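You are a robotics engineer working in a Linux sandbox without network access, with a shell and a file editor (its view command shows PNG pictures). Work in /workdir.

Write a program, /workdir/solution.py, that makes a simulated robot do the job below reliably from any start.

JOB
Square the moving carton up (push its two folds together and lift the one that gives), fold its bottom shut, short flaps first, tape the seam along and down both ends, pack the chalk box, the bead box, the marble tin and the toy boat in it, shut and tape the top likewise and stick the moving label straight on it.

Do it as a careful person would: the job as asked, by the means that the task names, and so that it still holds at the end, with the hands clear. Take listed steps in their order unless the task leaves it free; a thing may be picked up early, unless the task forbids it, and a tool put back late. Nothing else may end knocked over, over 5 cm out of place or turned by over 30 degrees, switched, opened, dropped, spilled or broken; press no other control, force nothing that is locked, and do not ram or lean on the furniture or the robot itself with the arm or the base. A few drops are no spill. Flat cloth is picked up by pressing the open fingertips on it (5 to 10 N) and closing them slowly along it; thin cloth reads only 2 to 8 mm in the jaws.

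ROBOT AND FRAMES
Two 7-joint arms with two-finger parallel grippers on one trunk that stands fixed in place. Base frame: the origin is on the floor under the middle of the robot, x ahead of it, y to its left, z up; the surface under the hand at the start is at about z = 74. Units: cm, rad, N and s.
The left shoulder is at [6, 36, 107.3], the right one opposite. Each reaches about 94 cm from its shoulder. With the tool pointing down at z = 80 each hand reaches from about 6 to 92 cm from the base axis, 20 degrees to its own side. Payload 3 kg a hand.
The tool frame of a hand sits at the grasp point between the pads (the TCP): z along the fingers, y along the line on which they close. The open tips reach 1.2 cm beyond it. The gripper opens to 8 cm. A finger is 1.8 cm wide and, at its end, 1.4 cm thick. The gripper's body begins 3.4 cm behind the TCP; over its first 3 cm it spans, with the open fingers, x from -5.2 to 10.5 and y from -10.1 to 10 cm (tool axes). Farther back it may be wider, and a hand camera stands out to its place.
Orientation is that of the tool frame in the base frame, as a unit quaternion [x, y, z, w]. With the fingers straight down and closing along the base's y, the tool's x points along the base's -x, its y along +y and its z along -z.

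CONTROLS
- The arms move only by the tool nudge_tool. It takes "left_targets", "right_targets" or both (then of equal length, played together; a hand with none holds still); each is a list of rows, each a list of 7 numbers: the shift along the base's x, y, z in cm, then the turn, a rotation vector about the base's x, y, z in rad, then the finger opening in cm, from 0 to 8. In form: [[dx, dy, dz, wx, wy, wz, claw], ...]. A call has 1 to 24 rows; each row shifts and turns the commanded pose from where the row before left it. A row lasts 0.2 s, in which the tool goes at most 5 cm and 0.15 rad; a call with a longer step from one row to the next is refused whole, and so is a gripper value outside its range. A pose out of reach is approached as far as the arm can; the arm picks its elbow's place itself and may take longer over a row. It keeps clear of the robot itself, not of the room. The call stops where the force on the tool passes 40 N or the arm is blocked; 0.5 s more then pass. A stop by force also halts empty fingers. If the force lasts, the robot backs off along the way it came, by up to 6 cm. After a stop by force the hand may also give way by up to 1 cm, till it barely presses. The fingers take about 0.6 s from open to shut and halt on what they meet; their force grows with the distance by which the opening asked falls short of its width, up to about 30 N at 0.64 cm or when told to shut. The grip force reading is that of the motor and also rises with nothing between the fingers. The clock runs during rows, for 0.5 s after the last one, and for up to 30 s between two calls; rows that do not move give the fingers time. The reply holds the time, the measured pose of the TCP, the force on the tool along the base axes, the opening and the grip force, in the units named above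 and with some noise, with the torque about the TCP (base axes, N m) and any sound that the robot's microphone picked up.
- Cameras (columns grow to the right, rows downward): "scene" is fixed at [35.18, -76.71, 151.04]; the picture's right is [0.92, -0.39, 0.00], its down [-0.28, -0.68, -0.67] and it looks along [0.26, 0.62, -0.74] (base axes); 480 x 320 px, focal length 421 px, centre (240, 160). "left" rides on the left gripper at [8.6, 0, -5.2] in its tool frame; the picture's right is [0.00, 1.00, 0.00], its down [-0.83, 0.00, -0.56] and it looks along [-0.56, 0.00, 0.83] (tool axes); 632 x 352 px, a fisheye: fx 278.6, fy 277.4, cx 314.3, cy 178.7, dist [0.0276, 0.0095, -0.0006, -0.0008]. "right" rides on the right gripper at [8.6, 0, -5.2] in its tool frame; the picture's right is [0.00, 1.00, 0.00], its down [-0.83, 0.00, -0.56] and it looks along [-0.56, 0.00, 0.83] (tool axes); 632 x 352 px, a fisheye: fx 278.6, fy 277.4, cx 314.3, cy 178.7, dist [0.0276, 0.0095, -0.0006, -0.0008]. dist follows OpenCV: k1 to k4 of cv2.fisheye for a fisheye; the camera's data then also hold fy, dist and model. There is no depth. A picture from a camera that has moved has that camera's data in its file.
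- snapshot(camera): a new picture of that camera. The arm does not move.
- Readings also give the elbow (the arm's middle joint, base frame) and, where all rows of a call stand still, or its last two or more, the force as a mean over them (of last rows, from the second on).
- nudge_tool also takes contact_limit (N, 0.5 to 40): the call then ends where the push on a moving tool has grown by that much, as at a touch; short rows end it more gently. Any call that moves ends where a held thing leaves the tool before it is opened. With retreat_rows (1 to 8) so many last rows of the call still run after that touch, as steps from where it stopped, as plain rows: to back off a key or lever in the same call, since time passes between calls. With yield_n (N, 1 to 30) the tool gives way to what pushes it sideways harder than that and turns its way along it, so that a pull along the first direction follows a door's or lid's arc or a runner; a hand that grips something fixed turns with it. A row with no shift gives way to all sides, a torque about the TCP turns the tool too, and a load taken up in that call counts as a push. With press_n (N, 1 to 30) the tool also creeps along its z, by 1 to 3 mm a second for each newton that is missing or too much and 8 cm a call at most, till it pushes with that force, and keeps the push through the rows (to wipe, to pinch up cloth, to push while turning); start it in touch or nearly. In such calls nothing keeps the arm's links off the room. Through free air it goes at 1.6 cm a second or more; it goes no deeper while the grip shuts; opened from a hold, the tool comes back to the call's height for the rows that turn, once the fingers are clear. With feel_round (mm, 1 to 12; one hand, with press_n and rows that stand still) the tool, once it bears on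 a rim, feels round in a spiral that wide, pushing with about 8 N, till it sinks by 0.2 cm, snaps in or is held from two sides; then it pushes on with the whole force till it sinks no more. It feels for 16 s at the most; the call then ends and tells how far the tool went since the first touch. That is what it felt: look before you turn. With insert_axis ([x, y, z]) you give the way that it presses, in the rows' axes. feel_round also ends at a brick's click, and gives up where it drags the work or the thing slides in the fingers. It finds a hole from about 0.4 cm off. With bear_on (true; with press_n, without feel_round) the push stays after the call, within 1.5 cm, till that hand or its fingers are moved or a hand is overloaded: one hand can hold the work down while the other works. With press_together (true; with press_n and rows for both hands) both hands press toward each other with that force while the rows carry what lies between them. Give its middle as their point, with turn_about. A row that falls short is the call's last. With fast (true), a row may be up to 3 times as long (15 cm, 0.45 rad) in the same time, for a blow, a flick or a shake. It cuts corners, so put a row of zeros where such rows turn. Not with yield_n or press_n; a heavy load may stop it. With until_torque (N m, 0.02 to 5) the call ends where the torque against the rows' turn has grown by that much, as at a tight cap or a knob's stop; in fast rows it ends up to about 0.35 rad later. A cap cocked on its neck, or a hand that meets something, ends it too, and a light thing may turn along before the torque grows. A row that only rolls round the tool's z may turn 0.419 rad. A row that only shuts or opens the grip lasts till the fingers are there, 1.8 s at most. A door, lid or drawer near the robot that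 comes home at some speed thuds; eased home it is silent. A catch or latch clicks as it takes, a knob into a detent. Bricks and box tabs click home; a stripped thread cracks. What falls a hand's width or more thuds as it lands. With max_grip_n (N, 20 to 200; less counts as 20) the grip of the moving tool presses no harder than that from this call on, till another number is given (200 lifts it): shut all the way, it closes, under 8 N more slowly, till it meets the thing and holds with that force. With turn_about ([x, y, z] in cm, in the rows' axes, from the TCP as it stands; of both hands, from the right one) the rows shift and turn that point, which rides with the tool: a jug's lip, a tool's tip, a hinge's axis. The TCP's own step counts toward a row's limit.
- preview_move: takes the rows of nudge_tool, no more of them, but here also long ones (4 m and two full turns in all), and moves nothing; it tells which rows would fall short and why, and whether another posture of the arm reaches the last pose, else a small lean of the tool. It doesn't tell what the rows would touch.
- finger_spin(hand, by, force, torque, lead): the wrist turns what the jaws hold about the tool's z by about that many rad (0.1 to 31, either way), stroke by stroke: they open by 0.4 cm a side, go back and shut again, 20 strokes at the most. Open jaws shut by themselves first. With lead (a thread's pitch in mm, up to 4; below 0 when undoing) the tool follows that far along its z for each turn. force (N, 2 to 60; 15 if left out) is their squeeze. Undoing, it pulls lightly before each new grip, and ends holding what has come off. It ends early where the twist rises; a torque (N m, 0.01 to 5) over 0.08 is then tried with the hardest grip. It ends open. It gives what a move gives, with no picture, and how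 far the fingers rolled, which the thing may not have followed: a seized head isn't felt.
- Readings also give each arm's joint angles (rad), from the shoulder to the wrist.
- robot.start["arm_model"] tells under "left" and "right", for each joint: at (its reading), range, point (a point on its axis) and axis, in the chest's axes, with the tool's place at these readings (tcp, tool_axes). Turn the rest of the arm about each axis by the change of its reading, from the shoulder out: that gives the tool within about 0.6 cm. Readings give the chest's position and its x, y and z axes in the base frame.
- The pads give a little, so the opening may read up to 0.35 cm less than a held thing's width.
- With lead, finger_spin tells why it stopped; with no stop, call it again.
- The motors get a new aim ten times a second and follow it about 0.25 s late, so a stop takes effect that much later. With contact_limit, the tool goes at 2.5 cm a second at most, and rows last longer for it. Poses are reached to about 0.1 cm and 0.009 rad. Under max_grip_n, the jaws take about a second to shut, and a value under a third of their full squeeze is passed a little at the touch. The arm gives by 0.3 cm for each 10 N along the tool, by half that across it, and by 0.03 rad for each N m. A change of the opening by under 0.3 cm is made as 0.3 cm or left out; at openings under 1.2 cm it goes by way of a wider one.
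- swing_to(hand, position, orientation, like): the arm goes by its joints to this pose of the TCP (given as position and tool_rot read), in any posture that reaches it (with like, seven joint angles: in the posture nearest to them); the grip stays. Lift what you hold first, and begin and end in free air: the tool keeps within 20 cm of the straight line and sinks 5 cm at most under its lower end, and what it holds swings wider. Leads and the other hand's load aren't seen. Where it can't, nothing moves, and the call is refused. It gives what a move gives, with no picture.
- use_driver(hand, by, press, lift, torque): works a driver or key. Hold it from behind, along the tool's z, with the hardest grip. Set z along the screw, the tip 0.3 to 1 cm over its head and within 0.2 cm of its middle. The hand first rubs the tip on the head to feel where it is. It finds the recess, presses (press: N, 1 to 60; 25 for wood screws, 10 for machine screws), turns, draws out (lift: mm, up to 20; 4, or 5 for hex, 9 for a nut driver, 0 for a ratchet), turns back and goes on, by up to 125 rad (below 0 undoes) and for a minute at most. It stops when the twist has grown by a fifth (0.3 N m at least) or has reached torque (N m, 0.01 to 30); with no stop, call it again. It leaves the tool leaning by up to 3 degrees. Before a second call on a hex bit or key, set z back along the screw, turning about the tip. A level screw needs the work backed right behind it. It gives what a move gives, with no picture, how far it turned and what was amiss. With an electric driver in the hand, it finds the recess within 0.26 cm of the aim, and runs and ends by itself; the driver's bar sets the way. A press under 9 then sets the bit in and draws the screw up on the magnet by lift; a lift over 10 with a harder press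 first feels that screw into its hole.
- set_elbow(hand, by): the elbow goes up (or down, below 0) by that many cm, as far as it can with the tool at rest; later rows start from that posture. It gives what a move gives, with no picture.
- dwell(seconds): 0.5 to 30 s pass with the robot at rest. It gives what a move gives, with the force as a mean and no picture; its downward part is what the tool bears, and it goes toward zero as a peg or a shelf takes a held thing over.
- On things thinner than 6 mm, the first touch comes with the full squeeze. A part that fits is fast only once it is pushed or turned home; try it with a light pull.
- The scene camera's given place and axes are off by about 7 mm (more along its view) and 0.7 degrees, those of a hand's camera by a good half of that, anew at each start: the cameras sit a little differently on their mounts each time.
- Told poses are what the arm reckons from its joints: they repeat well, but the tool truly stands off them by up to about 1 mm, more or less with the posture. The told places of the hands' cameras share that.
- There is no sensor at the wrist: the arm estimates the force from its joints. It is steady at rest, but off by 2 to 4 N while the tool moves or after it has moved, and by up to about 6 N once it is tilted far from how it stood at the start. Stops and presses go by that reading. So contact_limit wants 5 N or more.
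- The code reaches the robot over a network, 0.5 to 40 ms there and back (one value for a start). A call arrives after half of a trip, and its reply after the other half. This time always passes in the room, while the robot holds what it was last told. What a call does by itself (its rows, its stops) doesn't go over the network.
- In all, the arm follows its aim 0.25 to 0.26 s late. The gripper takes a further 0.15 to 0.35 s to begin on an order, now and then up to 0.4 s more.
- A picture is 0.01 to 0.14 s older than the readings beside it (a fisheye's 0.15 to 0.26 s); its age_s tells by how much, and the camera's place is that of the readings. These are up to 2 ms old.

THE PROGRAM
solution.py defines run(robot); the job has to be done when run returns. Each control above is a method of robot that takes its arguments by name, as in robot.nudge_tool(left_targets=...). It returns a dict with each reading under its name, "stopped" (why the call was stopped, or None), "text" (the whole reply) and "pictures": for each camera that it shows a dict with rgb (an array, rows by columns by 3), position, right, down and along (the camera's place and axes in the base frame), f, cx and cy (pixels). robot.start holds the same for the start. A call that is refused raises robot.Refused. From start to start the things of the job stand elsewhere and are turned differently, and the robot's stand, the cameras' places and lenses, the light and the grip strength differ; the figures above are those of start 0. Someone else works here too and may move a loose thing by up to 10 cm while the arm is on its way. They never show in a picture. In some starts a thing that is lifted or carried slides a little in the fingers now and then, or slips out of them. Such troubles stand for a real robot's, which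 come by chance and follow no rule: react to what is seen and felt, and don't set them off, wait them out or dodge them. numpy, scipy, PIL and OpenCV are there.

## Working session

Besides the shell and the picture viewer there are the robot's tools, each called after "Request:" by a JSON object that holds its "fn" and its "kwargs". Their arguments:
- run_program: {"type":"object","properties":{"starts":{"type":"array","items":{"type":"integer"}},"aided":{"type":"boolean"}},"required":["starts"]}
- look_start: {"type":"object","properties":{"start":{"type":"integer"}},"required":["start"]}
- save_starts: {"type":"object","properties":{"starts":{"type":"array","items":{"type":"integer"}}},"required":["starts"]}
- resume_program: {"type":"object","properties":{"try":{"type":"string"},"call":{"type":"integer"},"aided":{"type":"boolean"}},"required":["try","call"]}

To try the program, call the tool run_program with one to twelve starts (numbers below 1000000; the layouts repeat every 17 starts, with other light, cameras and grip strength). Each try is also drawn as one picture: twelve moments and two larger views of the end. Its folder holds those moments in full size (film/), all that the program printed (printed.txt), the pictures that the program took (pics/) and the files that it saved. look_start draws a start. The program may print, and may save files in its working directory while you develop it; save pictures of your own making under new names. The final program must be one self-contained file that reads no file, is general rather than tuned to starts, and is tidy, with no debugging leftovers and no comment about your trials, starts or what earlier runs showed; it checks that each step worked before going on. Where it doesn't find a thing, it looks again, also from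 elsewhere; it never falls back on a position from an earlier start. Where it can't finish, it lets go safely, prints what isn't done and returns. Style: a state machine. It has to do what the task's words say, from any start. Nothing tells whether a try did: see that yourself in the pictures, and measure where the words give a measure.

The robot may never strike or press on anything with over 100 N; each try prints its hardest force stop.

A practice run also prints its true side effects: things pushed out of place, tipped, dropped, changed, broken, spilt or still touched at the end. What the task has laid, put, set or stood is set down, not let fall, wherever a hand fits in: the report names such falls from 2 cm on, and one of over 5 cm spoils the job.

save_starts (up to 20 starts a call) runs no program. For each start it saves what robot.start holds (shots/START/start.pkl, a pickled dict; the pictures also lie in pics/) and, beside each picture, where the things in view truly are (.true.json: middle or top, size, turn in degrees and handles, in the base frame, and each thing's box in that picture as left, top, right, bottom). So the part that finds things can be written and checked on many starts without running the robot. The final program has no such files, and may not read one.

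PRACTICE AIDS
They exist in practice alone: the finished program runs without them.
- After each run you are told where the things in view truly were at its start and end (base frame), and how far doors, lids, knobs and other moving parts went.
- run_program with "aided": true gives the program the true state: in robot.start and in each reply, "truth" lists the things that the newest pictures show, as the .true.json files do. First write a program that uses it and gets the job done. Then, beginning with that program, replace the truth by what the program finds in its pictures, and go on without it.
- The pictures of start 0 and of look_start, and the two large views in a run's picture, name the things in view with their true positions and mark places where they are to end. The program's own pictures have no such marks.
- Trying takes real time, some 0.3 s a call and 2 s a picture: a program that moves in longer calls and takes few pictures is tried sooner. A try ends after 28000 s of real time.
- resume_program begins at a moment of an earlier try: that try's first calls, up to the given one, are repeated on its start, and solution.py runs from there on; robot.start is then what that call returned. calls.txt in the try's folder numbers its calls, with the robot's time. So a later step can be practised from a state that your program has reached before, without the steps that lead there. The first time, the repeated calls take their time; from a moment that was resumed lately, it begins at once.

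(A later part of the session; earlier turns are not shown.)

```bash
cd /workdir && cat src/a_geom.py src/b_kin.py src/c_arms.py
```

```text
"""Squares up a moving carton, tapes its bottom, packs four toys, tapes its top and labels it.

Lengths are in cm and angles in degrees, joint angles in rad. A pose is a pair (position, rotation matrix).
"""
from collections import Counter, namedtuple
from contextlib import suppress
from functools import partial, reduce

import cv2
import numpy as np
from scipy.optimize import least_squares
from scipy.sparse import coo_matrix
from scipy.sparse.csgraph import dijkstra
from scipy.spatial import cKDTree
from scipy.spatial.transform import Rotation

LEFT, RIGHT = "left", "right"
HANDS = (LEFT, RIGHT)
SIDE, OTHER = {LEFT: 1, RIGHT: -1}, {LEFT: RIGHT, RIGHT: LEFT}
X, Y, UP = np.eye(3)
TABLE = 74.0
WALL, FLAP, CARD = 10.1, 7.6, 0.35      # the carton is 22 by 15 inside
RIM = {True: 17.7, False: 10.35}        # height of its upper creases, bottom up or not
PINCH = 8.0                             # where a long flap is held, from its middle
BOARD = 1.1
FINGER_ROOM = 3.0


class Trouble(Exception):
    """A step did not work."""


# ---------------------------------------------------------------- geometry

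def vec(*values):
    return np.array(values, float)


def unit(v):
    return np.asarray(v, float) / np.linalg.norm(v)


def sin(degrees):
    return np.sin(np.radians(degrees))


def cos(degrees):
    return np.cos(np.radians(degrees))


def steps(first, last, size):
    return np.linspace(first, last, int(abs(last - first) / size) + 2)


def heading(degrees):
    return vec(cos(degrees), sin(degrees), 0)


def bearing(v):
    return np.degrees(np.arctan2(v[1], v[0]))


def wrap(degrees, period=360):
    return (degrees + period / 2) % period - period / 2


def turn(axis, degrees):
    return Rotation.from_rotvec(unit(axis) * np.radians(degrees)).as_matrix()


def tool(fingers, camera):
    """Orientation of a hand whose fingers point one way and whose camera stands out the other way."""
    z = unit(fingers)
    x = unit(camera - z * np.dot(camera, z))
    return np.column_stack([x, np.cross(z, x), z])


def leaning(camera, degrees=0.0):
    """Fingers down, camera toward a level direction, the wrist leaning toward the camera's side."""
    return tool(-UP * cos(degrees) - camera * sin(degrees), camera)


class Place:
    """A level frame: a along its heading, b to the left of that, z above the table."""

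    def __init__(self, x, y, yaw):
        self.x, self.y, self.yaw = float(x), float(y), float(yaw)
        self.values = self.x, self.y, self.yaw
        self.a, self.b = heading(yaw), heading(yaw + 90)

    def __call__(self, a=0.0, b=0.0, z=0.0):
        return vec(self.x, self.y, TABLE + z) + a * self.a + b * self.b

    def local(self, point):
        d = point - self()
        return np.stack([d @ self.a, d @ self.b, d[..., 2]], -1)

    def pose(self, z=0.0):
        return self(0, 0, z), turn(UP, self.yaw)

    def moved(self, a=0.0, b=0.0, yaw=0.0):
        return Place(*self(a, b)[:2], self.yaw + yaw)

    def near(self, other, distance, angle):
        return np.hypot(self.x - other.x, self.y - other.y) < distance and abs(wrap(self.yaw - other.yaw)) < angle

    def facing(self, yaw, period=180):
        """The same place with the one of its equivalent headings that is nearest to yaw."""
        return Place(self.x, self.y, yaw + wrap(self.yaw - yaw, period))


def compose(outer, inner):
    return outer[0] + outer[1] @ inner[0], outer[1] @ inner[1]


def inverse(pose):
    return -pose[1].T @ pose[0], pose[1].T


def raised(pose, shift):
    return (pose[0] + shift, *pose[1:])


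def withdrawn(pose, distance):
    return raised(pose, -distance * pose[1][:, 2])


def leg(first, second):
    """The shift and the rotation vector from one pose to another."""
    return np.r_[second[0] - first[0], Rotation.from_matrix(second[1] @ first[1].T).as_rotvec()]


def advanced(pose, by):
    return pose[0] + by[:3], Rotation.from_rotvec(by[3:6]).as_matrix() @ pose[1]


def pieces(by, step, angle):
    return max(1, int(np.ceil(max(np.linalg.norm(by[:3]) / step, np.linalg.norm(by[3:]) / angle) - 1e-6)))


def dense(poses, step, angle):
    out = [poses[0][:2]]
    for first, second in zip(poses, poses[1:]):
        by = leg(first, second)
        n = pieces(by, step, angle)
        out += [advanced(first, by * i / n) for i in range(1, n + 1)]
    return out


# ---------------------------------------------------------------- arm kinematics (the left arm mirrors the right)

JOINT_LOW = vec(-2.86, -1.73, -2.86, 0.1, -2.86, -0.58, -3.65)
JOINT_HIGH = vec(2.86, 1.73, 2.86, 3.04, 2.86, 3.12, 2.08)
SHOULDER = vec(6, -36, 107.3)
UPPER_ARM, FOREARM, WRIST = vec(8.25, 0, 31.6), vec(-8.25, 0, 38.4), vec(-8.8, 0, 20.7)
MIRROR = {LEFT: vec(1, -1, 1), RIGHT: vec(1, 1, 1)}
HAND_POINTS = np.array([[0, 0, 1.2], [0, 10, -3.4], [0, -10, -3.4], [11, 0, -5], [0, 0, -14]])


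def mirrored(hand, pose):
    m = MIRROR[hand]
    return pose[0] * m, pose[1] * np.outer(m, m)


def about_z(q):
    c, s, o = np.cos(q), np.sin(q), np.zeros_like(q)
    return np.moveaxis(np.array([[c, -s, o], [s, c, o], [o, o, o + 1]]), (0, 1), (-2, -1))


def about_y(q):
    c, s, o = np.cos(q), np.sin(q), np.zeros_like(q)
    return np.moveaxis(np.array([[c, o, s], [o, o + 1, o], [-s, o, c]]), (0, 1), (-2, -1))


def forward(q):
    """Tool position and orientation, elbow, wrist and link orientations of the right arm."""
    links = [about_z(q[..., 0])]
    for i, about in enumerate((about_y, about_z, about_y, about_z, about_y, about_z), 1):
        links.append(links[-1] @ about(q[..., i]))
    elbow = SHOULDER + links[2] @ UPPER_ARM
    wrist = elbow + links[3] @ FOREARM
    return wrist + links[5] @ WRIST, links[6], elbow, wrist, links


def postures(hand, pose, samples=160):
    """The postures that reach a pose with the second joint positive, over the range of the last joint."""
    p, axes = mirrored(hand, pose)
    q7 = np.linspace(JOINT_LOW[6], JOINT_HIGH[6], samples)
    link6 = axes @ about_z(-q7)
    wrist = p - SHOULDER - link6 @ WRIST
    upper, fore = np.linalg.norm(UPPER_ARM), np.linalg.norm(FOREARM)
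    found = []
    with np.errstate(invalid="ignore", divide="ignore"):
        q4 = 0.467 + np.arccos(((wrist ** 2).sum(1) - upper ** 2 - fore ** 2) / (2 * upper * fore))
        in4, in6 = about_y(-q4) @ UPPER_ARM + FOREARM, np.einsum("nji,nj->ni", link6, wrist)
        roll = np.arcsin(-in6[:, 1] / in4[:, 0])
        for q5 in (roll, (2 * np.pi - roll) % (2 * np.pi) - np.pi):
            q6 = np.arctan2(in4[:, 0] * np.cos(q5), in4[:, 2]) - np.arctan2(in6[:, 0], in6[:, 2])
            q6 = (q6 + 2) % (2 * np.pi) - 2
            m = link6 @ about_y(-q6) @ about_z(-q5) @ about_y(-q4)
            found.append(np.stack([np.arctan2(m[:, 1, 2], m[:, 0, 2]), np.arccos(m[:, 2, 2]),
                                   np.arctan2(m[:, 2, 1], -m[:, 2, 0]), q4, q5, q6, q7], 1))
        q = np.concatenate(found)
        return q[((q > JOINT_LOW) & (q < JOINT_HIGH)).all(1)]


def ease(q):
    """How far a posture is from the joints' ends, the table, the other arm's base and an upright upper arm."""
    _, _, elbow, wrist, _ = forward(q)
    other_base = np.linalg.norm(wrist[..., :2] - vec(6, 36), axis=-1)
    return np.minimum.reduce([np.minimum(q - JOINT_LOW, JOINT_HIGH - q).min(-1), (elbow[..., 2] - 96) / 30,
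                              (wrist[..., 2] - 83) / 20, (other_base - 18) / 20, (-14 - elbow[..., 1]) / 30,
                              q[..., 1] - 0.1])


def follow(hand, q, poses):
    """The least ease on the way, and the last posture, of arms that follow poses with the least joint motion."""
    worst = ease(q)
    for pose in dense(poses, 3, 0.12):
        p, axes = mirrored(hand, pose)
        for last in (False, False, True):
            tcp, now, elbow, wrist, links = forward(q)
            error = np.c_[(p - tcp) / 30, Rotation.from_matrix(axes @ now.transpose(0, 2, 1)).as_rotvec()]
            if last:
                worst = np.minimum(worst, ease(q) - 20 * np.linalg.norm(error, axis=1))
                break
            axis = np.stack([link[..., 1 if i % 2 else 2] for i, link in enumerate(links)], 1)
            origin = np.stack([elbow * 0 + SHOULDER] * 3 + [elbow, wrist, wrist, tcp], 1)
            jt = np.concatenate([np.cross(axis, tcp[:, None] - origin) / 30, axis], 2)
            q = q + (jt @ np.linalg.solve(jt.transpose(0, 2, 1) @ jt + 1e-4 * np.eye(6), error[..., None]))[..., 0]
    return worst, q


def best_ease(hand, poses):
    choices = postures(hand, poses[0], 60)
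    return follow(hand, choices, poses)[0].max() if len(choices) else -np.inf


def body_points(hand, q, load=None):
    tcp, axes, elbow, wrist, _ = forward(q)
    points = (HAND_POINTS if load is None else np.r_[HAND_POINTS, load]) * MIRROR[hand]
    points = tcp[..., None, :] + np.einsum("...ij,nj->...ni", axes, points)
    return np.concatenate([points, np.stack([elbow, (elbow + wrist) / 2, wrist], -2)], -2) * MIRROR[hand]


def stops(first, last):
    """Postures on the straight way between two, so close that the tool neither swings wide nor sags between them."""
    tcp = forward(np.linspace(first, last, 11))[0]
    wide = np.linalg.norm(tcp - np.linspace(tcp[0], tcp[-1], 11), axis=1).max()
    if wide < 14 and tcp[:, 2].min() > min(tcp[0, 2], tcp[-1, 2]) - 3 and np.abs(last - first).max() < 2.5:
        return [last]
    return stops(first, (first + last) / 2) + stops((first + last) / 2, last)


def joint_path(hand, poses, link=0.3):
    """One posture for each of closely spaced poses, where the elbow and wrist may shift freely on the way."""
    found = [postures(hand, pose, 240) for pose in poses]
    if not all(len(q) for q in found):
        return None
    stage = np.concatenate([np.full(len(q), i) for i, q in enumerate(found)])
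    q = np.concatenate(found)
    room = ease(q)
    pairs = cKDTree(np.c_[q, stage * link * 0.6]).query_pairs(link * 1.2, output_type="ndarray")
    pairs = pairs[(np.abs(np.diff(stage[pairs], axis=1))[:, 0] <= 1) & (room[pairs].min(1) > 0.03)]
    cost = (np.linalg.norm(q[pairs[:, 0]] - q[pairs[:, 1]], axis=1) + 0.02) * (1 + (0.3 / room[pairs].min(1)) ** 2)
    total, before, _ = dijkstra(coo_matrix((cost, pairs.T), (len(q),) * 2), False, np.flatnonzero(stage == 0),
                                return_predecessors=True, min_only=True)
    ends = np.flatnonzero(stage == len(poses) - 1)
    node = ends[np.argmin(total[ends])]
    if not np.isfinite(total[node]):
        return None
    path = {}
    while node >= 0:
        path[stage[node]] = q[node]
        node = before[node]
    return [path[i] for i in range(len(poses))]


# ---------------------------------------------------------------- moving the arms

class Arms:
    """Keeps the commanded poses and the newest readings, and turns lists of poses into rows."""

    def __init__(self, robot):
        self.robot = robot
        self.readings = dict(robot.start)
        self.load = self.lost = None        # the hand that carries something, and where something last slipped out
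        self.aim = {hand: self.pose(hand) for hand in HANDS}
        self.claw = {hand: float(np.clip(self.opening(hand), 0, 8)) for hand in HANDS}

    def call(self, name, **arguments):
        reply = getattr(self.robot, name)(**arguments)
        self.readings.update(reply)
        if "left the tool" in str(reply.get("stopped")):
            self.aim = {hand: self.pose(hand) for hand in HANDS}
            self.load, self.lost = None, self.load and self.aim[self.load][0]
            raise Trouble("what was held has slipped out")
        return reply

    def pose(self, hand):
        return (np.array(self.readings[hand + "_position"], float),
                Rotation.from_quat(self.readings[hand + "_tool_rot"]).as_matrix())

    def force(self, hand):
        return np.array(self.readings[hand + "_force"], float)

    def opening(self, hand):
        return float(self.readings[hand + "_opening"])

    def joints(self, hand):
        return np.array(self.readings[hand + "_joint angles"], float)

    def rows(self, ways, step, angle):
        """Rows for ways, each a list of (position, orientation[, opening]); their n-th poses are reached together."""
        out = {hand: [] for hand in ways}
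        at = {hand: (*self.aim[hand], self.claw[hand]) for hand in ways}
        for i in range(max(map(len, ways.values()))):
            goal = {hand: (*way[i], at[hand][2])[:3] if i < len(way) else at[hand] for hand, way in ways.items()}
            legs = {hand: leg(at[hand], goal[hand]) for hand in ways}
            n = max(pieces(by, step, angle) for by in legs.values())
            for hand, by in legs.items():
                out[hand] += [[*map(float, by / n), float(goal[hand][2])]] * n
            at = goal
        return out

    def move(self, ways, step=4.8, angle=0.145, hold=0, strict=True, **options):
        """Plays the ways. Returns whether they ran to their end; if strict, anything else is trouble."""
        rows = self.rows(ways, step, angle)
        rows = {hand: r + [[0.0] * 6 + r[-1][6:]] * hold for hand, r in rows.items()}
        for first in range(0, len(next(iter(rows.values()))), 24):
            part = {hand: r[first:first + 24] for hand, r in rows.items()}
            reply = self.call("nudge_tool", **{hand + "_targets": r for hand, r in part.items()}, **options)
            short = bool(reply["stopped"]) or "out of reach" in reply["text"]
            for hand, r in part.items():
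                self.claw[hand] = r[-1][6]
                self.aim[hand] = self.pose(hand) if short else reduce(advanced, r, self.aim[hand])
            if short:
                if strict:
                    raise Trouble("a move ended early (%s)" % (reply["stopped"] or "out of reach"))
                return False
        return True

    def grip(self, openings, **options):
        return self.move({hand: [(*self.aim[hand], c)] for hand, c in openings.items()}, **options)

    def swing(self, hand, pose, like):
        """Goes to a pose by the joints. Returns False if the arm finds no way there."""
        try:
            reply = self.call("swing_to", hand=hand, position=list(map(float, pose[0])), like=list(map(float, like)),
                              orientation=list(map(float, Rotation.from_matrix(pose[1]).as_quat())))
        except self.robot.Refused:
            return False
        self.aim[hand] = self.pose(hand)
        if reply["stopped"]:
            raise Trouble("the %s arm was stopped on its way" % hand)
        return True

    def route(self, hand, goal, floor, load=None):
        """Swings to a posture, by way of another one where that keeps the arm over the floor and off the other."""
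        other = body_points(OTHER[hand], self.joints(OTHER[hand]))

        def cost(now, vias, wary):
            share = np.linspace(0, 1, 12)[:, None, None]
            points = body_points(hand, np.concatenate([now + share * (vias - now), vias + share * (goal - vias)]), load)
            apart = np.linalg.norm(points[..., None, :] - other, axis=-1).min(-1)
            room = np.stack([points[..., 2] - floor, apart - 16 - wary,
                             np.hypot(points[..., 0], points[..., 1]) - 22 - 2 * wary], -1)
            lack = np.maximum(0, np.minimum(0, np.minimum(room[0], room[-1])) - room).max((0, 2, 3))
            travel = np.linalg.norm(np.diff(points[:, :, 0], axis=0), axis=-1).sum(0)
            return 4 * lack + np.linalg.norm(vias - now, axis=1) + np.linalg.norm(goal - vias, axis=1) + 0.03 * travel

        for attempt in range(6):
            now, dice = self.joints(hand), np.random.default_rng(attempt)
            via = middle = (now + goal) / 2
            for spread in (1.5, 0.8, 0.4):
                vias = via + dice.normal(size=(400, 7)) * np.linspace(0.1 * attempt, spread, 400)[:, None]
                vias = np.clip(vias, JOINT_LOW + 0.1, JOINT_HIGH - 0.1)
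                via = vias[np.argmin(cost(now, vias, attempt))]
            direct = not attempt and np.ptp(cost(now, np.array([via, middle]), 0)) < 0.7
            way = stops(now, goal) if direct else stops(now, via) + stops(via, goal)
            if all(self.swing(hand, mirrored(hand, forward(q)[:2]), q) for q in way):
                return
            eased = np.clip(self.joints(hand), JOINT_LOW + 0.3, JOINT_HIGH - 0.3)
            self.move({hand: [(self.aim[hand][0] + UP, mirrored(hand, forward(eased)[:2])[1])]}, strict=False)
        raise Trouble("the %s arm finds no way" % hand)

    def reaches(self, hand, poses):
        """Whether the joints let the arm follow some poses from here when it picks its elbow's place itself."""
        poses = [self.aim[hand], *(poses[round(i)] for i in np.linspace(0, len(poses) - 1, min(len(poses), 24)))]
        rows = [[*map(float, leg(first, second)), self.claw[hand]] for first, second in zip(poses, poses[1:])]
        try:
            text = self.call("preview_move", **{hand + "_targets": rows})["text"]
        except self.robot.Refused:
            return True
        return "at its end" not in text and "stretched" not in text

    def openings(self, hand, poses):
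        """A few unlike postures from which to follow some poses, the best first. None stands for a plain move."""
        now, choices = self.joints(hand), postures(hand, poses[0])
        if not len(choices):
            raise Trouble("a place is out of the %s arm's reach" % hand)
        room, found = follow(hand, choices, poses)[0], []
        if follow(hand, now[None], [self.aim[hand], *poses])[0][0] >= min(0.15, room.max() - 0.05):
            found = [None] * self.reaches(hand, poses)
        score = np.minimum(room, 0.4) - 0.03 * np.abs(choices - now).sum(1)
        for i in np.argsort(-score):
            if room[i] > min(0.05, room.max() - 0.1) and all(q is None or np.linalg.norm(q - choices[i]) > 0.9 for q in found):
                found.append(choices[i])
        return found[:3]

    def enter(self, plans, floor=98.0, load=None):
        """Takes each hand through free air to the first of its poses, in a posture that can follow the others."""
        def plainly(hands):
            if self.move({hand: plans[hand][:1] for hand in hands}, strict=False):
                return True
            if self.readings["stopped"]:
                raise Trouble("something is in the way of the arms")
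            return False

        def parted(poses):
            room = max(0, 40 - np.linalg.norm(poses[LEFT][0] - poses[RIGHT][0])) / 2
            return {hand: raised(poses[hand], room * vec(0, SIDE[hand], 0.2)) for hand in HANDS}

        goals = {hand: self.openings(hand, poses) for hand, poses in plans.items()}
        if all(found[0] is None for found in goals.values()) and plainly(plans):
            return
        firsts = {hand: poses[:1] for hand, poses in plans.items()}
        if len(plans) > 1 and not self.load:
            self.move({hand: [pose] for hand, pose in parted(self.aim).items()}, strict=False)
            plans = {hand: [pose, *plans[hand]] for hand, pose in parted({h: plans[h][0] for h in HANDS}).items()}
        for hand, poses in plans.items():
            for goal in self.openings(hand, poses):
                if goal is not None:
                    self.route(hand, goal, floor, load)
                if plainly([hand]) and (goal is None or len(poses) == 1 or self.reaches(hand, poses[1:])):
                    break
            if np.linalg.norm(self.pose(hand)[0] - poses[0][0]) > 1:
                raise Trouble("the %s arm does not get to its place" % hand)
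        self.move(firsts)

    def glide(self, hand, poses, last):
        """Swings through poses while the posture changes evenly into the one given for the last of them."""
        first = self.joints(hand)
        for i, pose in enumerate(poses, 1):
            choices = postures(hand, pose, 400)
            apart = np.linalg.norm(choices - first - (last - first) * i / len(poses), axis=1)
            if not self.swing(hand, pose, choices[np.argmin(apart)]):
                self.move({hand: [pose]}, step=2, angle=0.08)

    def feel(self, hand, direction, force, most, free=None):
        """Goes on in short steps till the hand presses with a force. Returns how far it went.

        The list free holds, and gathers, readings of the force without a touch.
        """
        free, gone = free or [self.force(hand)], 0.0
        while gone < most:
            push = (np.median(free, 0) - self.force(hand)) @ direction
            if push > force:
                break
            if push < force / 2:
                free.append(self.force(hand))
            self.move({hand: [raised(self.aim[hand], 0.25 * direction)]}, hold=2, strict=False)
            gone += 0.25
        return gone

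    def picture(self, camera):
        return self.call("snapshot", camera=camera)["pictures"][camera]
```

```bash
cd /workdir && cat src/d_view.py
```

```text
# ---------------------------------------------------------------- pictures

# Hue, its spread, and the least and most saturation, of the log colour ratios against the white table.
COLOURS = {"card": (57, 13, 0.17, 0.62), "yellow": (79, 11, 0.25, 0.9), "brown": (34, 14, 0.11, 0.45),
           "blue": (-133, 22, 0.25, 3), "purple": (-64, 25, 0.25, 3), "red": (3, 20, 0.45, 3),
           "teal": (-178, 22, 0.25, 3), "green": (151, 18, 0.4, 3)}
HAND_BALLS = [*((0, y, -6.5, 3.9) for y in (-7.5, -3.7, 0, 3.7, 7.5)), (9, 0, -6.8, 3.6),
              *((0, 0, z, 5.2) for z in (-12, -17, -22, -27))]


class Camera:
    """What is learnt about a hand's camera: its white, and a shift and turn of its mount in its own axes."""

    def __init__(self):
        self.white, self.mount = None, np.zeros(6)


class View:
    """A picture from a hand's camera."""

    def __init__(self, camera, picture, own, other):
        self.camera, self.position = camera, np.array(picture["position"], float)
        self.axes = Rotation.from_matrix(np.column_stack([picture[k] for k in ("right", "down", "along")])).as_matrix()
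        self.focal, self.centre = vec(picture["f"], picture["fy"]), vec(picture["cx"], picture["cy"])
        self.lens = np.r_[np.array(picture["dist"], float)[::-1], 1]
        self.rgb = cv2.GaussianBlur(np.asarray(picture["rgb"], np.float32), (0, 0), 0.8)
        self.free = self.unblocked(own, other)
        light = np.log(self.rgb + 4)
        self.tint = np.dstack([light[..., 0] - light[..., 1], light[..., 1] - light[..., 2], light[..., 1]])
        if camera.white is None:
            table = self.sample(self.tint, self.project(grid(vec(65, 0, TABLE), 30, 50, 1))).reshape(-1, 3)
            table = table[(np.hypot(*(table[:, :2] - vec(0.04, 0.09)).T) < 0.2) & (np.abs(table[:, 2] - 4.5) < 1.03)]
            if len(table) < 50:
                raise Trouble("the table is not in view")
            camera.white = np.median(table[table[:, 2] >= np.median(table[:, 2])], 0).astype(np.float32)
        self.tint -= camera.white

    def unblocked(self, own, other):
        """Where the picture shows neither the lens's rim nor a hand; each is a position, axes and an opening."""
        free = np.zeros(self.rgb.shape[:2], np.uint8)
        cv2.circle(free, tuple(map(int, self.centre)), int(self.focal[0] * 1.1), 1, -1)
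        free[-22:] = free[:3] = 0
        for side in (-1, 1):
            finger = [(x, side * (own[2] / 2 + y), z) for x in (-1.1, 1.1) for y, z in
                      ((-0.2, 1.35), (1.6, 1.35), (-0.2, -1.2), (3.3, -2), (0.3, -3.4), (4.5, -3.4))]
            corners = self.project(own[0] + np.array(finger) @ own[1].T).astype(np.int32)
            cv2.fillConvexPoly(free, cv2.convexHull(corners), 0)
        fingers = [(0, side * (other[2] / 2 + radius - 0.5), z, radius) for side in (-1, 1)
                   for z, radius in ((0.4, 1.2), (-1, 1.3), (-2.6, 1.7))]
        for *middle, radius in fingers + HAND_BALLS:
            point = other[0] + other[1] @ middle
            if unit(point - self.position) @ self.axes[:, 2] > 0.1:
                size = self.focal[0] * radius / np.linalg.norm(point - self.position)
                cv2.circle(free, tuple(map(int, self.project(point))), int(size), 0, -1)
        return cv2.erode(free, np.ones((9, 9), np.uint8)).astype(np.float32)

    def eye(self, mount=None):
        mount = self.camera.mount if mount is None else mount
        return self.position + self.axes @ mount[:3], self.axes @ Rotation.from_rotvec(mount[3:]).as_matrix()

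    def project(self, points, mount=None):
        position, axes = self.eye(mount)
        d = (points - position) @ axes
        off = np.hypot(d[..., 0], d[..., 1]) + 1e-9
        angle = np.minimum(np.arctan2(off, d[..., 2]), 1.6)
        return self.centre + self.focal * d[..., :2] * (angle * np.polyval(self.lens, angle ** 2) / off)[..., None]

    def rays(self, pixels):
        d = (pixels - self.centre) / self.focal
        angle = bent = np.linalg.norm(d, axis=-1, keepdims=True) + 1e-9
        for _ in range(5):
            angle = bent / np.polyval(self.lens, angle ** 2)
        return np.concatenate([d * np.sin(angle) / bent, np.cos(angle)], -1) @ self.eye()[1].T

    @staticmethod
    def sample(image, pixels):
        where = pixels.reshape(len(pixels), -1, 2).astype(np.float32)
        return cv2.remap(image, where, None, cv2.INTER_LINEAR).reshape(pixels.shape[:-1] + image.shape[2:])

    def like(self, colour):
        """How much each pixel has a colour, from 0 to 1."""
        strength = np.hypot(self.tint[..., 0], self.tint[..., 1])
        if colour == "white":
            return np.clip((0.2 - strength) / 0.1, 0, 1) * np.clip((self.tint[..., 2] + 0.9) / 0.5, 0, 1)
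        if colour == "label":
            return np.minimum(1, self.like("white") + self.like("green"))
        hue, spread, least, most = COLOURS[colour]
        off = wrap(np.degrees(np.arctan2(self.tint[..., 1], self.tint[..., 0])) - hue) / spread
        return (np.clip((strength - least) / 0.12 + 0.5, 0, 1) * np.clip((most - strength) / 0.12 + 0.5, 0, 1)
                / (1 + off ** 4)).astype(np.float32)


def grid(middle, half_x, half_y, cell):
    x, y = np.meshgrid(np.arange(-half_x, half_x + 0.01, cell), np.arange(-half_y, half_y + 0.01, cell))
    return middle + np.stack([x, y, 0 * x], -1)


def find_patch(views, colour, size, middle, reach, cell, plain=True):
    """The place, and how well it is filled, of the level rectangle within reach that best covers a colour."""
    points = grid(middle, reach, reach, cell)
    pixels = [view.project(points) for view in views]
    seen = [view.sample(view.free, at) * (np.abs(points[..., 0] - 62) < 38) for view, at in zip(views, pixels)]
    score = sum(s * view.sample(1 - (1 - view.like(colour)) * (1.2 + 0.6 * plain * view.like("white")), at)
                for view, at, s in zip(views, pixels, seen))
    score = score / np.maximum(sum(seen), 1)
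    best, centre = (-1, None), ((len(points) - 1) / 2,) * 2
    for yaw in range(-90, 90, 3):
        spin = cv2.getRotationMatrix2D(centre, yaw, 1)
        filled = cv2.blur(cv2.warpAffine(score, spin, score.shape), [int(s / cell) | 1 for s in size])
        _, most, _, at = cv2.minMaxLoc(filled)
        if most > best[0]:
            best = most, Place(*middle[:2], yaw).moved(*(np.array(at) - centre) * cell)
    return best[1], best[0]


# ---------------------------------------------------------------- fitting shapes to outlines
# A shape is an array of slabs, each a corner and three edges.

def block(x, y, z):
    return np.array([[(x[0], y[0], z[0]), (x[1] - x[0]) * X, (y[1] - y[0]) * Y, (z[1] - z[0]) * UP]])


def disc(x, y, radius, z):
    bar = block(0.978 * radius * vec(-1, 1), 0.262 * radius * vec(-1, 1), z)
    return np.concatenate([posed(bar, (vec(x, y, 0), turn(UP, yaw))) for yaw in range(0, 180, 30)])


def posed(slabs, pose):
    return slabs @ pose[1].T + np.outer(vec(1, 0, 0, 0), pose[0])


def level(slabs, height, x, y, yaw):
    return posed(slabs, Place(x, y, yaw).pose(height))


def covered(view, slabs, pixels):
    """Whether the rays through some pixels meet any of the slabs."""
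    own = np.linalg.inv(slabs[:, 1:])
    start = np.einsum("si,sij->sj", view.eye()[0] - slabs[:, 0], own)[:, None]
    along = np.einsum("ni,sij->snj", view.rays(pixels), own) + 1e-12
    first, second = -start / along, (1 - start) / along
    return (np.minimum(first, second).max(2) < np.maximum(first, second).min(2)).any(0)


def on_slabs(slabs, index, shares):
    return slabs[index, 0] + np.einsum("ni,nij->nj", shares, slabs[index, 1:])


def outline(view, slabs, spacing):
    """Points of a shape's outline in a view: their slab, their place on it, their pixel and the outward direction."""
    eyes = np.einsum("si,sij->sj", view.eye()[0] - slabs[:, 0], np.linalg.inv(slabs[:, 1:]))
    found = []
    for i, eye in enumerate(eyes):
        facing = eye < 0, eye > 1
        for k, m, n in ((0, 1, 2), (1, 2, 0), (2, 0, 1)):
            count = int(np.linalg.norm(slabs[i, k + 1]) / spacing)
            for s, t in ((0, 0), (0, 1), (1, 0), (1, 1)):
                if count and facing[s][m] != facing[t][n]:
                    rows = np.zeros((count, 7))
                    rows[:, [0, 1 + m, 1 + n, 4 + k]] = i, s, t, 1
                    rows[:, 1 + k] = (np.arange(count) + 0.5) / count
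                    found.append(rows)
    found = np.concatenate(found)
    index, shares, edge = found[:, 0].astype(int), found[:, 1:4], found[:, 4:]
    pixels = view.project(on_slabs(slabs, index, shares))
    along = view.project(on_slabs(slabs, index, shares + 0.01 * edge)) - pixels
    inward = view.project(on_slabs(slabs, index, shares + 0.05 * (0.5 - shares) * (1 - edge))) - pixels
    normals = along[:, ::-1] * vec(1, -1) / (np.linalg.norm(along, axis=1, keepdims=True) + 1e-9)
    normals *= -np.sign((normals * inward).sum(1, keepdims=True))
    keep = (view.sample(view.free, pixels) > 0.9) & ~covered(view, slabs, pixels + 2.5 * normals)
    return index[keep], shares[keep], pixels[keep], normals[keep]


def edges(view, like, pixels, normals, reach):
    """How far outward from each pixel a colour ends, and how clearly."""
    offsets = np.arange(-reach - 4, reach + 4.1, 0.5)
    lines = pixels[:, None] + normals[:, None] * offsets[:, None]
    colour, rgb = view.sample(like, lines), view.sample(view.rgb, lines)
    step = (colour[:, :-16] + colour[:, 3:-13] - colour[:, 13:-3] - colour[:, 16:]) / 2
    step *= view.sample(view.free, lines)[:, 8:-8]
    sharp = np.linalg.norm(rgb[:, 6:-10] - rgb[:, 10:-6], axis=2)
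    best = np.argmax(step * np.sqrt(sharp) * (1 - 0.4 * np.abs(offsets[8:-8]) / reach), 1)
    return offsets[8:-8][best], np.clip(step[np.arange(len(best)), best], 0, 1)


class Fit:
    """Values of a shape that make its outline meet the ends of a colour in some views."""

    def __init__(self, shape, colour, views, values, spread, spacing=0.8):
        self.shape, self.views, self.spacing = shape, views, spacing
        self.likes = [view.like(colour) for view in views]
        self.prior, self.spread = np.array(values, float), np.array(spread, float)
        self.values, self.pairs, self.agreement, self.support = self.prior, [], 0.0, 0.0

    @property
    def place(self):
        return Place(*self.values[:3])

    def match(self, reach):
        slabs, self.pairs, agree = self.shape(*self.values), [], [np.zeros(12)]
        for view, like in zip(self.views, self.likes):
            index, shares, pixels, normals = outline(view, slabs, self.spacing)
            if len(index):
                offset, weight = edges(view, like, pixels, normals, reach)
                self.pairs.append((view, index, shares, pixels + offset[:, None] * normals, normals, weight))
                agree.append((np.abs(offset) < 2.1) & (weight > 0.25))
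        self.agreement, self.support = np.concatenate(agree).mean(), (np.concatenate(agree) - 0.4).sum()

    def search(self, reach, swing):
        """Takes the first three values, a level place, to the best within a distance and an angle."""
        slabs, middle = self.shape(*self.values), vec(*self.values[:2], 0)
        shifts, yaws = grid(0 * UP, reach, reach, 0.8).reshape(-1, 1, 3), np.arange(-swing, swing + 1, 5)
        score = np.zeros((len(yaws), len(shifts)))
        for view, like in zip(self.views, self.likes):
            index, shares, _, normals = outline(view, slabs, 2 * self.spacing)
            for row, yaw in zip(score, yaws if len(index) else ()):
                pixels = view.project((on_slabs(slabs, index, shares) - middle) @ turn(UP, yaw).T + middle + shifts)
                step = view.sample(like, pixels - 7 * normals) - view.sample(like, pixels + 7 * normals)
                row += (step * view.sample(view.free, pixels)).sum(1)
        i, j = np.unravel_index(np.argmax(score), score.shape)
        self.prior = self.values = np.r_[self.values[:3] + vec(*shifts[j, 0, :2], yaws[i]), self.values[3:]]
        return self

    def sweep(self, which, choices):
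        """Takes one of the values to the best of some choices."""
        def evidence(choice):
            slabs, total = self.shape(*np.where(np.arange(len(self.values)) == which, choice, self.values)), 0
            for view, like in zip(self.views, self.likes):
                _, _, pixels, normals = outline(view, slabs, 2 * self.spacing)
                if len(pixels):
                    total += sum((view.sample(like, pixels - k * normals) - view.sample(like, pixels + k * normals)
                                  - 0.4).sum() for k in (4, 9))
            return total

        self.prior = self.values = self.values.copy()
        self.values[which] = max(choices, key=evidence)

    def misses(self, values, mounts, scale):
        slabs, out = self.shape(*values), [(values - self.prior) / self.spread * 3]
        for view, index, shares, pixels, normals, weight in self.pairs:
            miss = ((view.project(on_slabs(slabs, index, shares), mounts.get(view.camera)) - pixels) * normals).sum(1)
            out.append(weight * np.sign(miss) * scale * np.sqrt(np.log1p((miss / scale) ** 2)))
        return np.concatenate(out)


def settle(fits, reaches=(14, 8, 4, 4), cameras=()):
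    """Refines some fits together, and with them the mounts of some cameras."""
    play = vec(0.27, 0.27, 0.27, 0.005, 0.005, 0.005)
    cuts = np.cumsum([len(fit.values) for fit in fits] + [6] * len(cameras))[:-1]
    for reach in reaches:
        def misses(values):
            parts = np.split(values, cuts)
            mounts = {camera: part * play for camera, part in zip(cameras, parts[len(fits):])}
            return np.concatenate([fit.misses(part, mounts, reach / 4) for fit, part in zip(fits, parts)]
                                  + [3 * part for part in parts[len(fits):]])

        for fit in fits:
            fit.match(reach)
        start = np.concatenate([fit.values for fit in fits] + [camera.mount / play for camera in cameras])
        parts = np.split(least_squares(misses, start, max_nfev=6, x_scale="jac").x, cuts)
        for fit, part in zip(fits, parts):
            fit.values = part
        for camera, part in zip(cameras, parts[len(fits):]):
            camera.mount = part * play
    for fit in fits:
        fit.match(4)
    return fits[0]


# ---------------------------------------------------------------- the shapes of the things

def carton(origin, u, v, shear, first=(0, 0, 0, 0), second=(0, 0, 0, 0)):
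    """Walls and flaps round the carton's middle; u is along a long wall. The flaps' angles are inward from straight."""
    w = np.cross(u, v)
    long, short = 22 * u, 15 * (cos(shear) * u + sin(shear) * v)
    corner, slabs = origin - (long + short) / 2, []
    for i, side in enumerate((long, short, -long, -short)):
        out = unit(np.cross(side, w))
        slabs.append([corner - WALL / 2 * w, side, CARD * out, WALL * w])
        for end, angle in ((w, first[i]), (-w, second[i])):
            thick = CARD * (out * cos(angle) + end * sin(angle))
            slabs.append([corner + (WALL * end + 0.5 * unit(side) + CARD * out - thick) / 2, side - 0.5 * unit(side),
                          thick, FLAP * (end * cos(angle) - out * sin(angle))])
        corner = corner + side
    return np.array(slabs)


def lying_carton(x, y, yaw, shear=2):
    """Placed by its left fold."""
    fold = Place(x, y, yaw)
    return carton(fold(11 + 7.5 * cos(shear), 0, CARD + 7.5 * sin(shear)), fold.a, UP, shear)


def flat_carton(x, y, yaw):
    return lying_carton(*Place(x, y, yaw)(-18.5)[:2], yaw)


def standing_carton(bottom_up, x, y, yaw, shear, *flaps):
    """The upper flaps are in the order of their sides: b, -a, -b, a."""
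    box = Place(x, y, yaw)
    middle = box(0, 0, RIM[bottom_up] - WALL / 2)
    return carton(middle, -box.a, -box.b, shear, flaps, [0 if bottom_up else 90] * 4)


board = partial(level, block((-17.5, 17.5), (-15, 15), (0, BOARD)), 0)

# The label has its green band toward x. The fingertips hold it at NIP, which is its origin while it is held.
LABEL, FEEDER, NIP = block((-5.7, 5.7), (-3.8, 3.8), (-0.02, 0)), 8.6, -3.9
BAND = block((2.85 - NIP, 5.7 - NIP), (-3.8, 3.8), (-0.02, 0))
LABEL_GRIP = -1.2 * X, tool(X, -Y)

# The gun's frame has its origin where the handle is held, x toward the roller and z along the roll's axis.
GUN = np.concatenate([block((-10.3, 2.6), (-1, 1), (-1.8, 1.2)), disc(8.4, 2.67, 3.7, (2.3, 2.6))])
GUN_HEIGHT, ROLLER = 2.9, vec(19.05, -3.3, 0)
GUN_GRIP = np.zeros(3), turn(Y, -27) @ np.diag([1.0, -1, -1])
GUN_POINTS = np.array([ROLLER, (8.4, 8.2, 0), (-10.3, 0, 0)]) @ GUN_GRIP[1]


# A toy is held with the TCP at a height over its foot; its slot is where the TCP goes in the carton: a, b, z, and the
# hand's roll and lean, which keep its body and camera off the rim.
Toy = namedtuple("Toy", "name colour size slabs grip slot")
HULL = np.concatenate([block((-4.2, 3.2), (-2, 2), (0, 1.7)), [[(0.4, 0, 0), (2.8, -2, 0), (2.8, 2, 0), 1.7 * UP]]])
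TOYS = (Toy("chalk box", "blue", (9.2, 5.4), block((-4.6, 4.6), (-2.7, 2.7), (0, 2.6)), 2.4, (0, -0.8, 2.95, 0, 22)),
        Toy("bead box", "purple", (7.8, 5), block((-3.9, 3.9), (-2.5, 2.5), (0, 3.4)), 3.3, (6.2, 0.8, 4.9, 23, 11)),
        Toy("marble tin", "red", (5.4, 5.4), disc(0, 0, 2.7, (0, 3.5)), 3.4, (-6.1, 0.8, 5.2, -21, 11)),
        Toy("toy boat", "teal", (8.6, 4), HULL, 1.8, (0, -0.3, 4.85, 0, 16)))
```

```bash
cd /workdir && cat src/e_eyes.py
```

```text
# ---------------------------------------------------------------- finding things

class Eyes:
    def __init__(self, arms):
        self.arms = arms
        self.cameras = {hand: Camera() for hand in HANDS}
        self.first, self.newest, self.boards = [], [], {}

    def look(self, hands=HANDS):
        at = {hand: (*self.arms.pose(hand), self.arms.opening(hand)) for hand in HANDS}
        self.newest = [View(self.cameras[hand], self.arms.picture(hand), at[hand], at[OTHER[hand]]) for hand in hands]
        return self.newest

    def seek(self, hands, find):
        """Finds something in new pictures. Where it does not show, the hands look again from other places."""
        home = {hand: self.arms.aim[hand] for hand in hands}
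        for shift in ((-4, 3, 4), (4, -3, 9), (-6, -5, 14), None):
            try:
                return find(self.look(hands))
            except Trouble:
                if shift is None:
                    raise
                self.arms.move({hand: [raised(home[hand], shift)] for hand in hands}, strict=False)

    def layout(self, views):
        """Fits of the flat carton and of both boards."""
        fits = []
        for shape, colour, size in ((flat_carton, "card", (37, 25)), (board, "yellow", (35, 30)),
                                    (board, "brown", (35, 30))):
            place, filled = find_patch(views, colour, size, vec(65, 0, TABLE + 1), 72, 0.6)
            if filled < 0.15:
                raise Trouble("nothing %s is in view" % colour)
            fits.append(Fit(shape, colour, views, (place.x, place.y, place.yaw), (9, 9, 30), 1))
        settle(fits, (10, 6))
        return fits

    @staticmethod
    def by_slots(flat, views):
        """The flat carton's place, headed away from the fold that is nearer to its upper slots."""
        def darkness(place):
            points = np.array([[place(a - 3.5, side * b, 1) for a in np.arange(-2, 2.1, 0.2)]
                               for side in (-1, 1) for b in np.arange(6, 12, 0.5)])
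            light = np.concatenate([view.sample(view.tint[..., 2], at)[view.sample(view.free, at).min(1) > 0.9]
                                    for view, at in ((view, view.project(points)) for view in views)])
            return np.mean(np.median(light, 1) - light.min(1)) if len(light) else 0.15

        return max((flat, flat.moved(yaw=180)), key=darkness).facing(-90, 360)

    def survey(self):
        self.first = self.look()
        return self.layout(self.first)[0].place

    def calibrate(self):
        """Looks a second time with the hands turned, which shows how the cameras sit on their mounts."""
        views = self.first + self.look()
        fits = self.layout(views)
        settle(fits, (6, 4, 4), list(self.cameras.values()))
        if min(fit.agreement for fit in fits) < 0.42 or fits[0].agreement < 0.7:
            raise Trouble("the views of the table disagree")
        self.boards = {"yellow": fits[1].place, "brown": fits[2].place}
        return self.by_slots(fits[0].place, views)

    def front(self):
        return self.boards["brown"].x - 17.5

    def lane(self):
        """The free stretch of y between the near halves of the boards."""
        rim = np.array([(17.5 * a, 15 * b) for s in np.linspace(-1, 1, 40) for t in (-1, 1) for a, b in ((s, t), (t, s))])
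        brown, yellow = (np.array([self.boards[name](*p) for p in rim]) for name in ("brown", "yellow"))
        return brown[brown[:, 0] < self.front() + 18, 1].max(), yellow[yellow[:, 0] < self.front() + 18, 1].min()

    @staticmethod
    def locate(what, shape, colour, views, guesses, spread, enough=0.6, choices=()):
        """Fits a shape where it is expected or, failing that, round there. Its last values may have choices."""
        fits = []
        for reach, swing in ((0, 0), (3, 10), (12, 40)):
            for values in guesses:
                fit = Fit(shape, colour, views, values, spread)
                fits.append(settle([fit.search(reach, swing) if reach else fit]))
                for which, some in enumerate(choices, len(values) - len(choices)):
                    fit.sweep(which, some)
                if choices:
                    settle([fit])
            best = max(fits, key=lambda fit: fit.agreement)
            if best.agreement > enough + 0.1:
                break
        if best.agreement < enough:
            raise Trouble("the %s is not where it should be" % what)
        return best

    def confirm(self, what, hands, shape, colour, values, spread=()):
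        """A last look before the touch, in case someone has moved the thing."""
        fit = settle([Fit(shape, colour, self.look(hands), values, (1, 1, 3, *spread), 0.4)])
        if fit.agreement < 0.25 or np.hypot(*(fit.values - values)[:2]) > 1.3:
            raise Trouble("the %s is no longer where it was" % what)

    @staticmethod
    def either_way(what, shape, colour, views, patch, offset, enough):
        """Fits a small level shape whose origin lies an offset ahead of a patch, which may be headed either way."""
        fits = [Fit(shape, colour, views, way.moved(a=offset).values, (3, 3, 15), 0.4)
                for way in (patch, patch.moved(yaw=180))]
        best = max((settle([fit.search(1.6, 15)]) for fit in fits), key=lambda fit: fit.support)
        if best.agreement < enough:
            raise Trouble("the %s is not in view" % what)
        return best

    def lying(self, hands, fold):
        """The place of the lying carton's left fold, and how far it is open."""
        def find(views):
            fit = self.locate("carton", lying_carton, "card", views, [(*fold.values, shear) for shear in (2, 20, 46)],
                              (5, 5, 15, 5))
            if len(hands) > 1:
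                self.boards["yellow"] = self.locate("toys' board", board, "yellow", views, [self.boards["yellow"].values],
                                                    (3, 3, 5), 0.4).place
            return fit.place, fit.values[3]

        return self.seek(hands, find)

    def box(self, hands, bottom_up, guesses, choices=()):
        """The place of the standing carton, the angle between its walls and the angles of its upper flaps."""
        fit = self.seek(hands, lambda views: self.locate("carton", partial(standing_carton, bottom_up), "card", views,
                                                         guesses, (3, 3, 10, 10, *[15] * 4), 0.55, choices))
        return fit.place, fit.values[3], fit.values[4:]

    def untaped(self, box, top):
        """The parts of the shut carton where the colour over the seam does not stand out from the card beside it."""
        def taped(point):
            def stands_out(view):
                pixels = view.project(point + np.outer((-4, 4, -0.9, 0.9), box.b))
                tints = view.sample(view.tint, pixels) * vec(2, 1, 0.5)
                return view.sample(view.free, pixels).min() * np.linalg.norm(tints[2:] - tints[:2], axis=1).min() > 0.07

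            return any(stands_out(view) for view, side in zip(self.newest, SIDE.values())
                       if side * box.local(point)[0] > -11)

        parts = {"seam": [box(a, 0, top) for a in steps(-10, 10, 1)]}
        parts.update({hand + " end": [box(side * (11 + CARD), 0, top - z) for z in steps(1.4, 3.6, 0.2)]
                      for hand, side in SIDE.items()})
        return [name for name, points in parts.items() if np.mean([taped(point) for point in points]) < 0.7]

    def floor(self, place):
        """The height of what a thing at a place lies on."""
        return BOARD * any((np.abs(board.local(place())[:2]) < (18, 15.5)).all() for board in self.boards.values())

    def gun_height(self, place):
        return self.floor(place.moved(a=6)) + GUN_HEIGHT

    def gun(self, around, reach):
        def find(views):
            handle, _ = find_patch(views, "red", (13, 2.6), around(0, 0, BOARD + GUN_HEIGHT + 1), reach, 0.4)
            gun = self.either_way("tape gun", partial(level, GUN, BOARD + GUN_HEIGHT), "red", views, handle, 3.9, 0.6).place
            return self.locate("tape gun", partial(level, GUN, self.gun_height(gun)), "red", views, [gun.values],
                               (3, 3, 15), 0.4).place

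        return self.seek([RIGHT], find)

    def gun_in_hand(self):
        """The gun's pose in the right hand's axes: it can slide along the pads and turn between them."""
        def held(along, up, pitch):
            return compose(inverse(GUN_GRIP), (vec(along, 0, up), turn(Y, pitch)))

        hand = self.arms.pose(RIGHT)
        fit = Fit(lambda *slip: posed(GUN, compose(hand, held(*slip))), "red", self.look([RIGHT]), (0, 0, 0),
                  (2, 2, 10), 0.25)
        if settle([fit], (40, 20, 8, 4)).agreement < 0.3:
            raise Trouble("the tape gun is not seen in the hand")
        return held(*fit.values)

    def toy(self, toy, around, reach):
        def find(views):
            patch, _ = find_patch(views, toy.colour, toy.size, around(0, 0, BOARD + toy.grip), reach, 0.3, False)
            return self.either_way(toy.name, partial(level, toy.slabs, self.floor(patch)), toy.colour, views, patch, 0,
                                   0.5).place

        return self.seek([LEFT], find)

    def confirm_toy(self, toy, place):
        """From near by, the toy's walls mirror the board, so the area of its colour tells more than its outline."""
        view, = self.look([LEFT])
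        pixels = grid(vec(*view.centre, 0), 200, 170, 4)[..., :2].reshape(-1, 2)
        inside, free = covered(view, level(toy.slabs, self.floor(place), *place.values), pixels), view.sample(view.free, pixels)
        if (view.sample(view.like(toy.colour), pixels) * free) @ (2 * inside - 1) < 0.35 * free @ inside:
            raise Trouble("the %s is no longer where it was" % toy.name)

    def packed(self, toy, box):
        """Whether the toy shows inside the carton."""
        place, filled = find_patch(self.look([LEFT]), toy.colour, (3, 2.5), box(0, 0, 4), 14, 0.4, False)
        return filled > 0.4 and (np.abs(box.local(place())[:2]) < (11, 7.5)).all()

    def label(self, hand, around, height):
        """The place of the label that lies flat at a height."""
        def find(views):
            band, _ = find_patch(views, "green", (2.8, 7.6), around(0, 0, height), 20, 0.3, False)
            return self.either_way("label", partial(level, LABEL, height), "label", views, band, -4.3, 0.55).place

        return self.seek([hand], find)

    def label_in_hand(self):
        """The label's pose in the right hand's axes."""
        def held(along, aside, twist):
            return compose(inverse(LABEL_GRIP), (vec(along, aside, 0), turn(UP, twist)))

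        hand = self.arms.pose(RIGHT)
        fit = Fit(lambda *slip: posed(posed(BAND, (0 * X, turn(Y, slip[3]))), compose(hand, held(*slip[:3]))), "green",
                  self.look([LEFT]), (0, 0, 0, 9), (1, 2, 15, 4), 0.25)
        if settle([fit], (40, 20, 8, 4)).agreement < 0.5:
            raise Trouble("the label is not seen in the hand")
        return held(*fit.values[:3])
```

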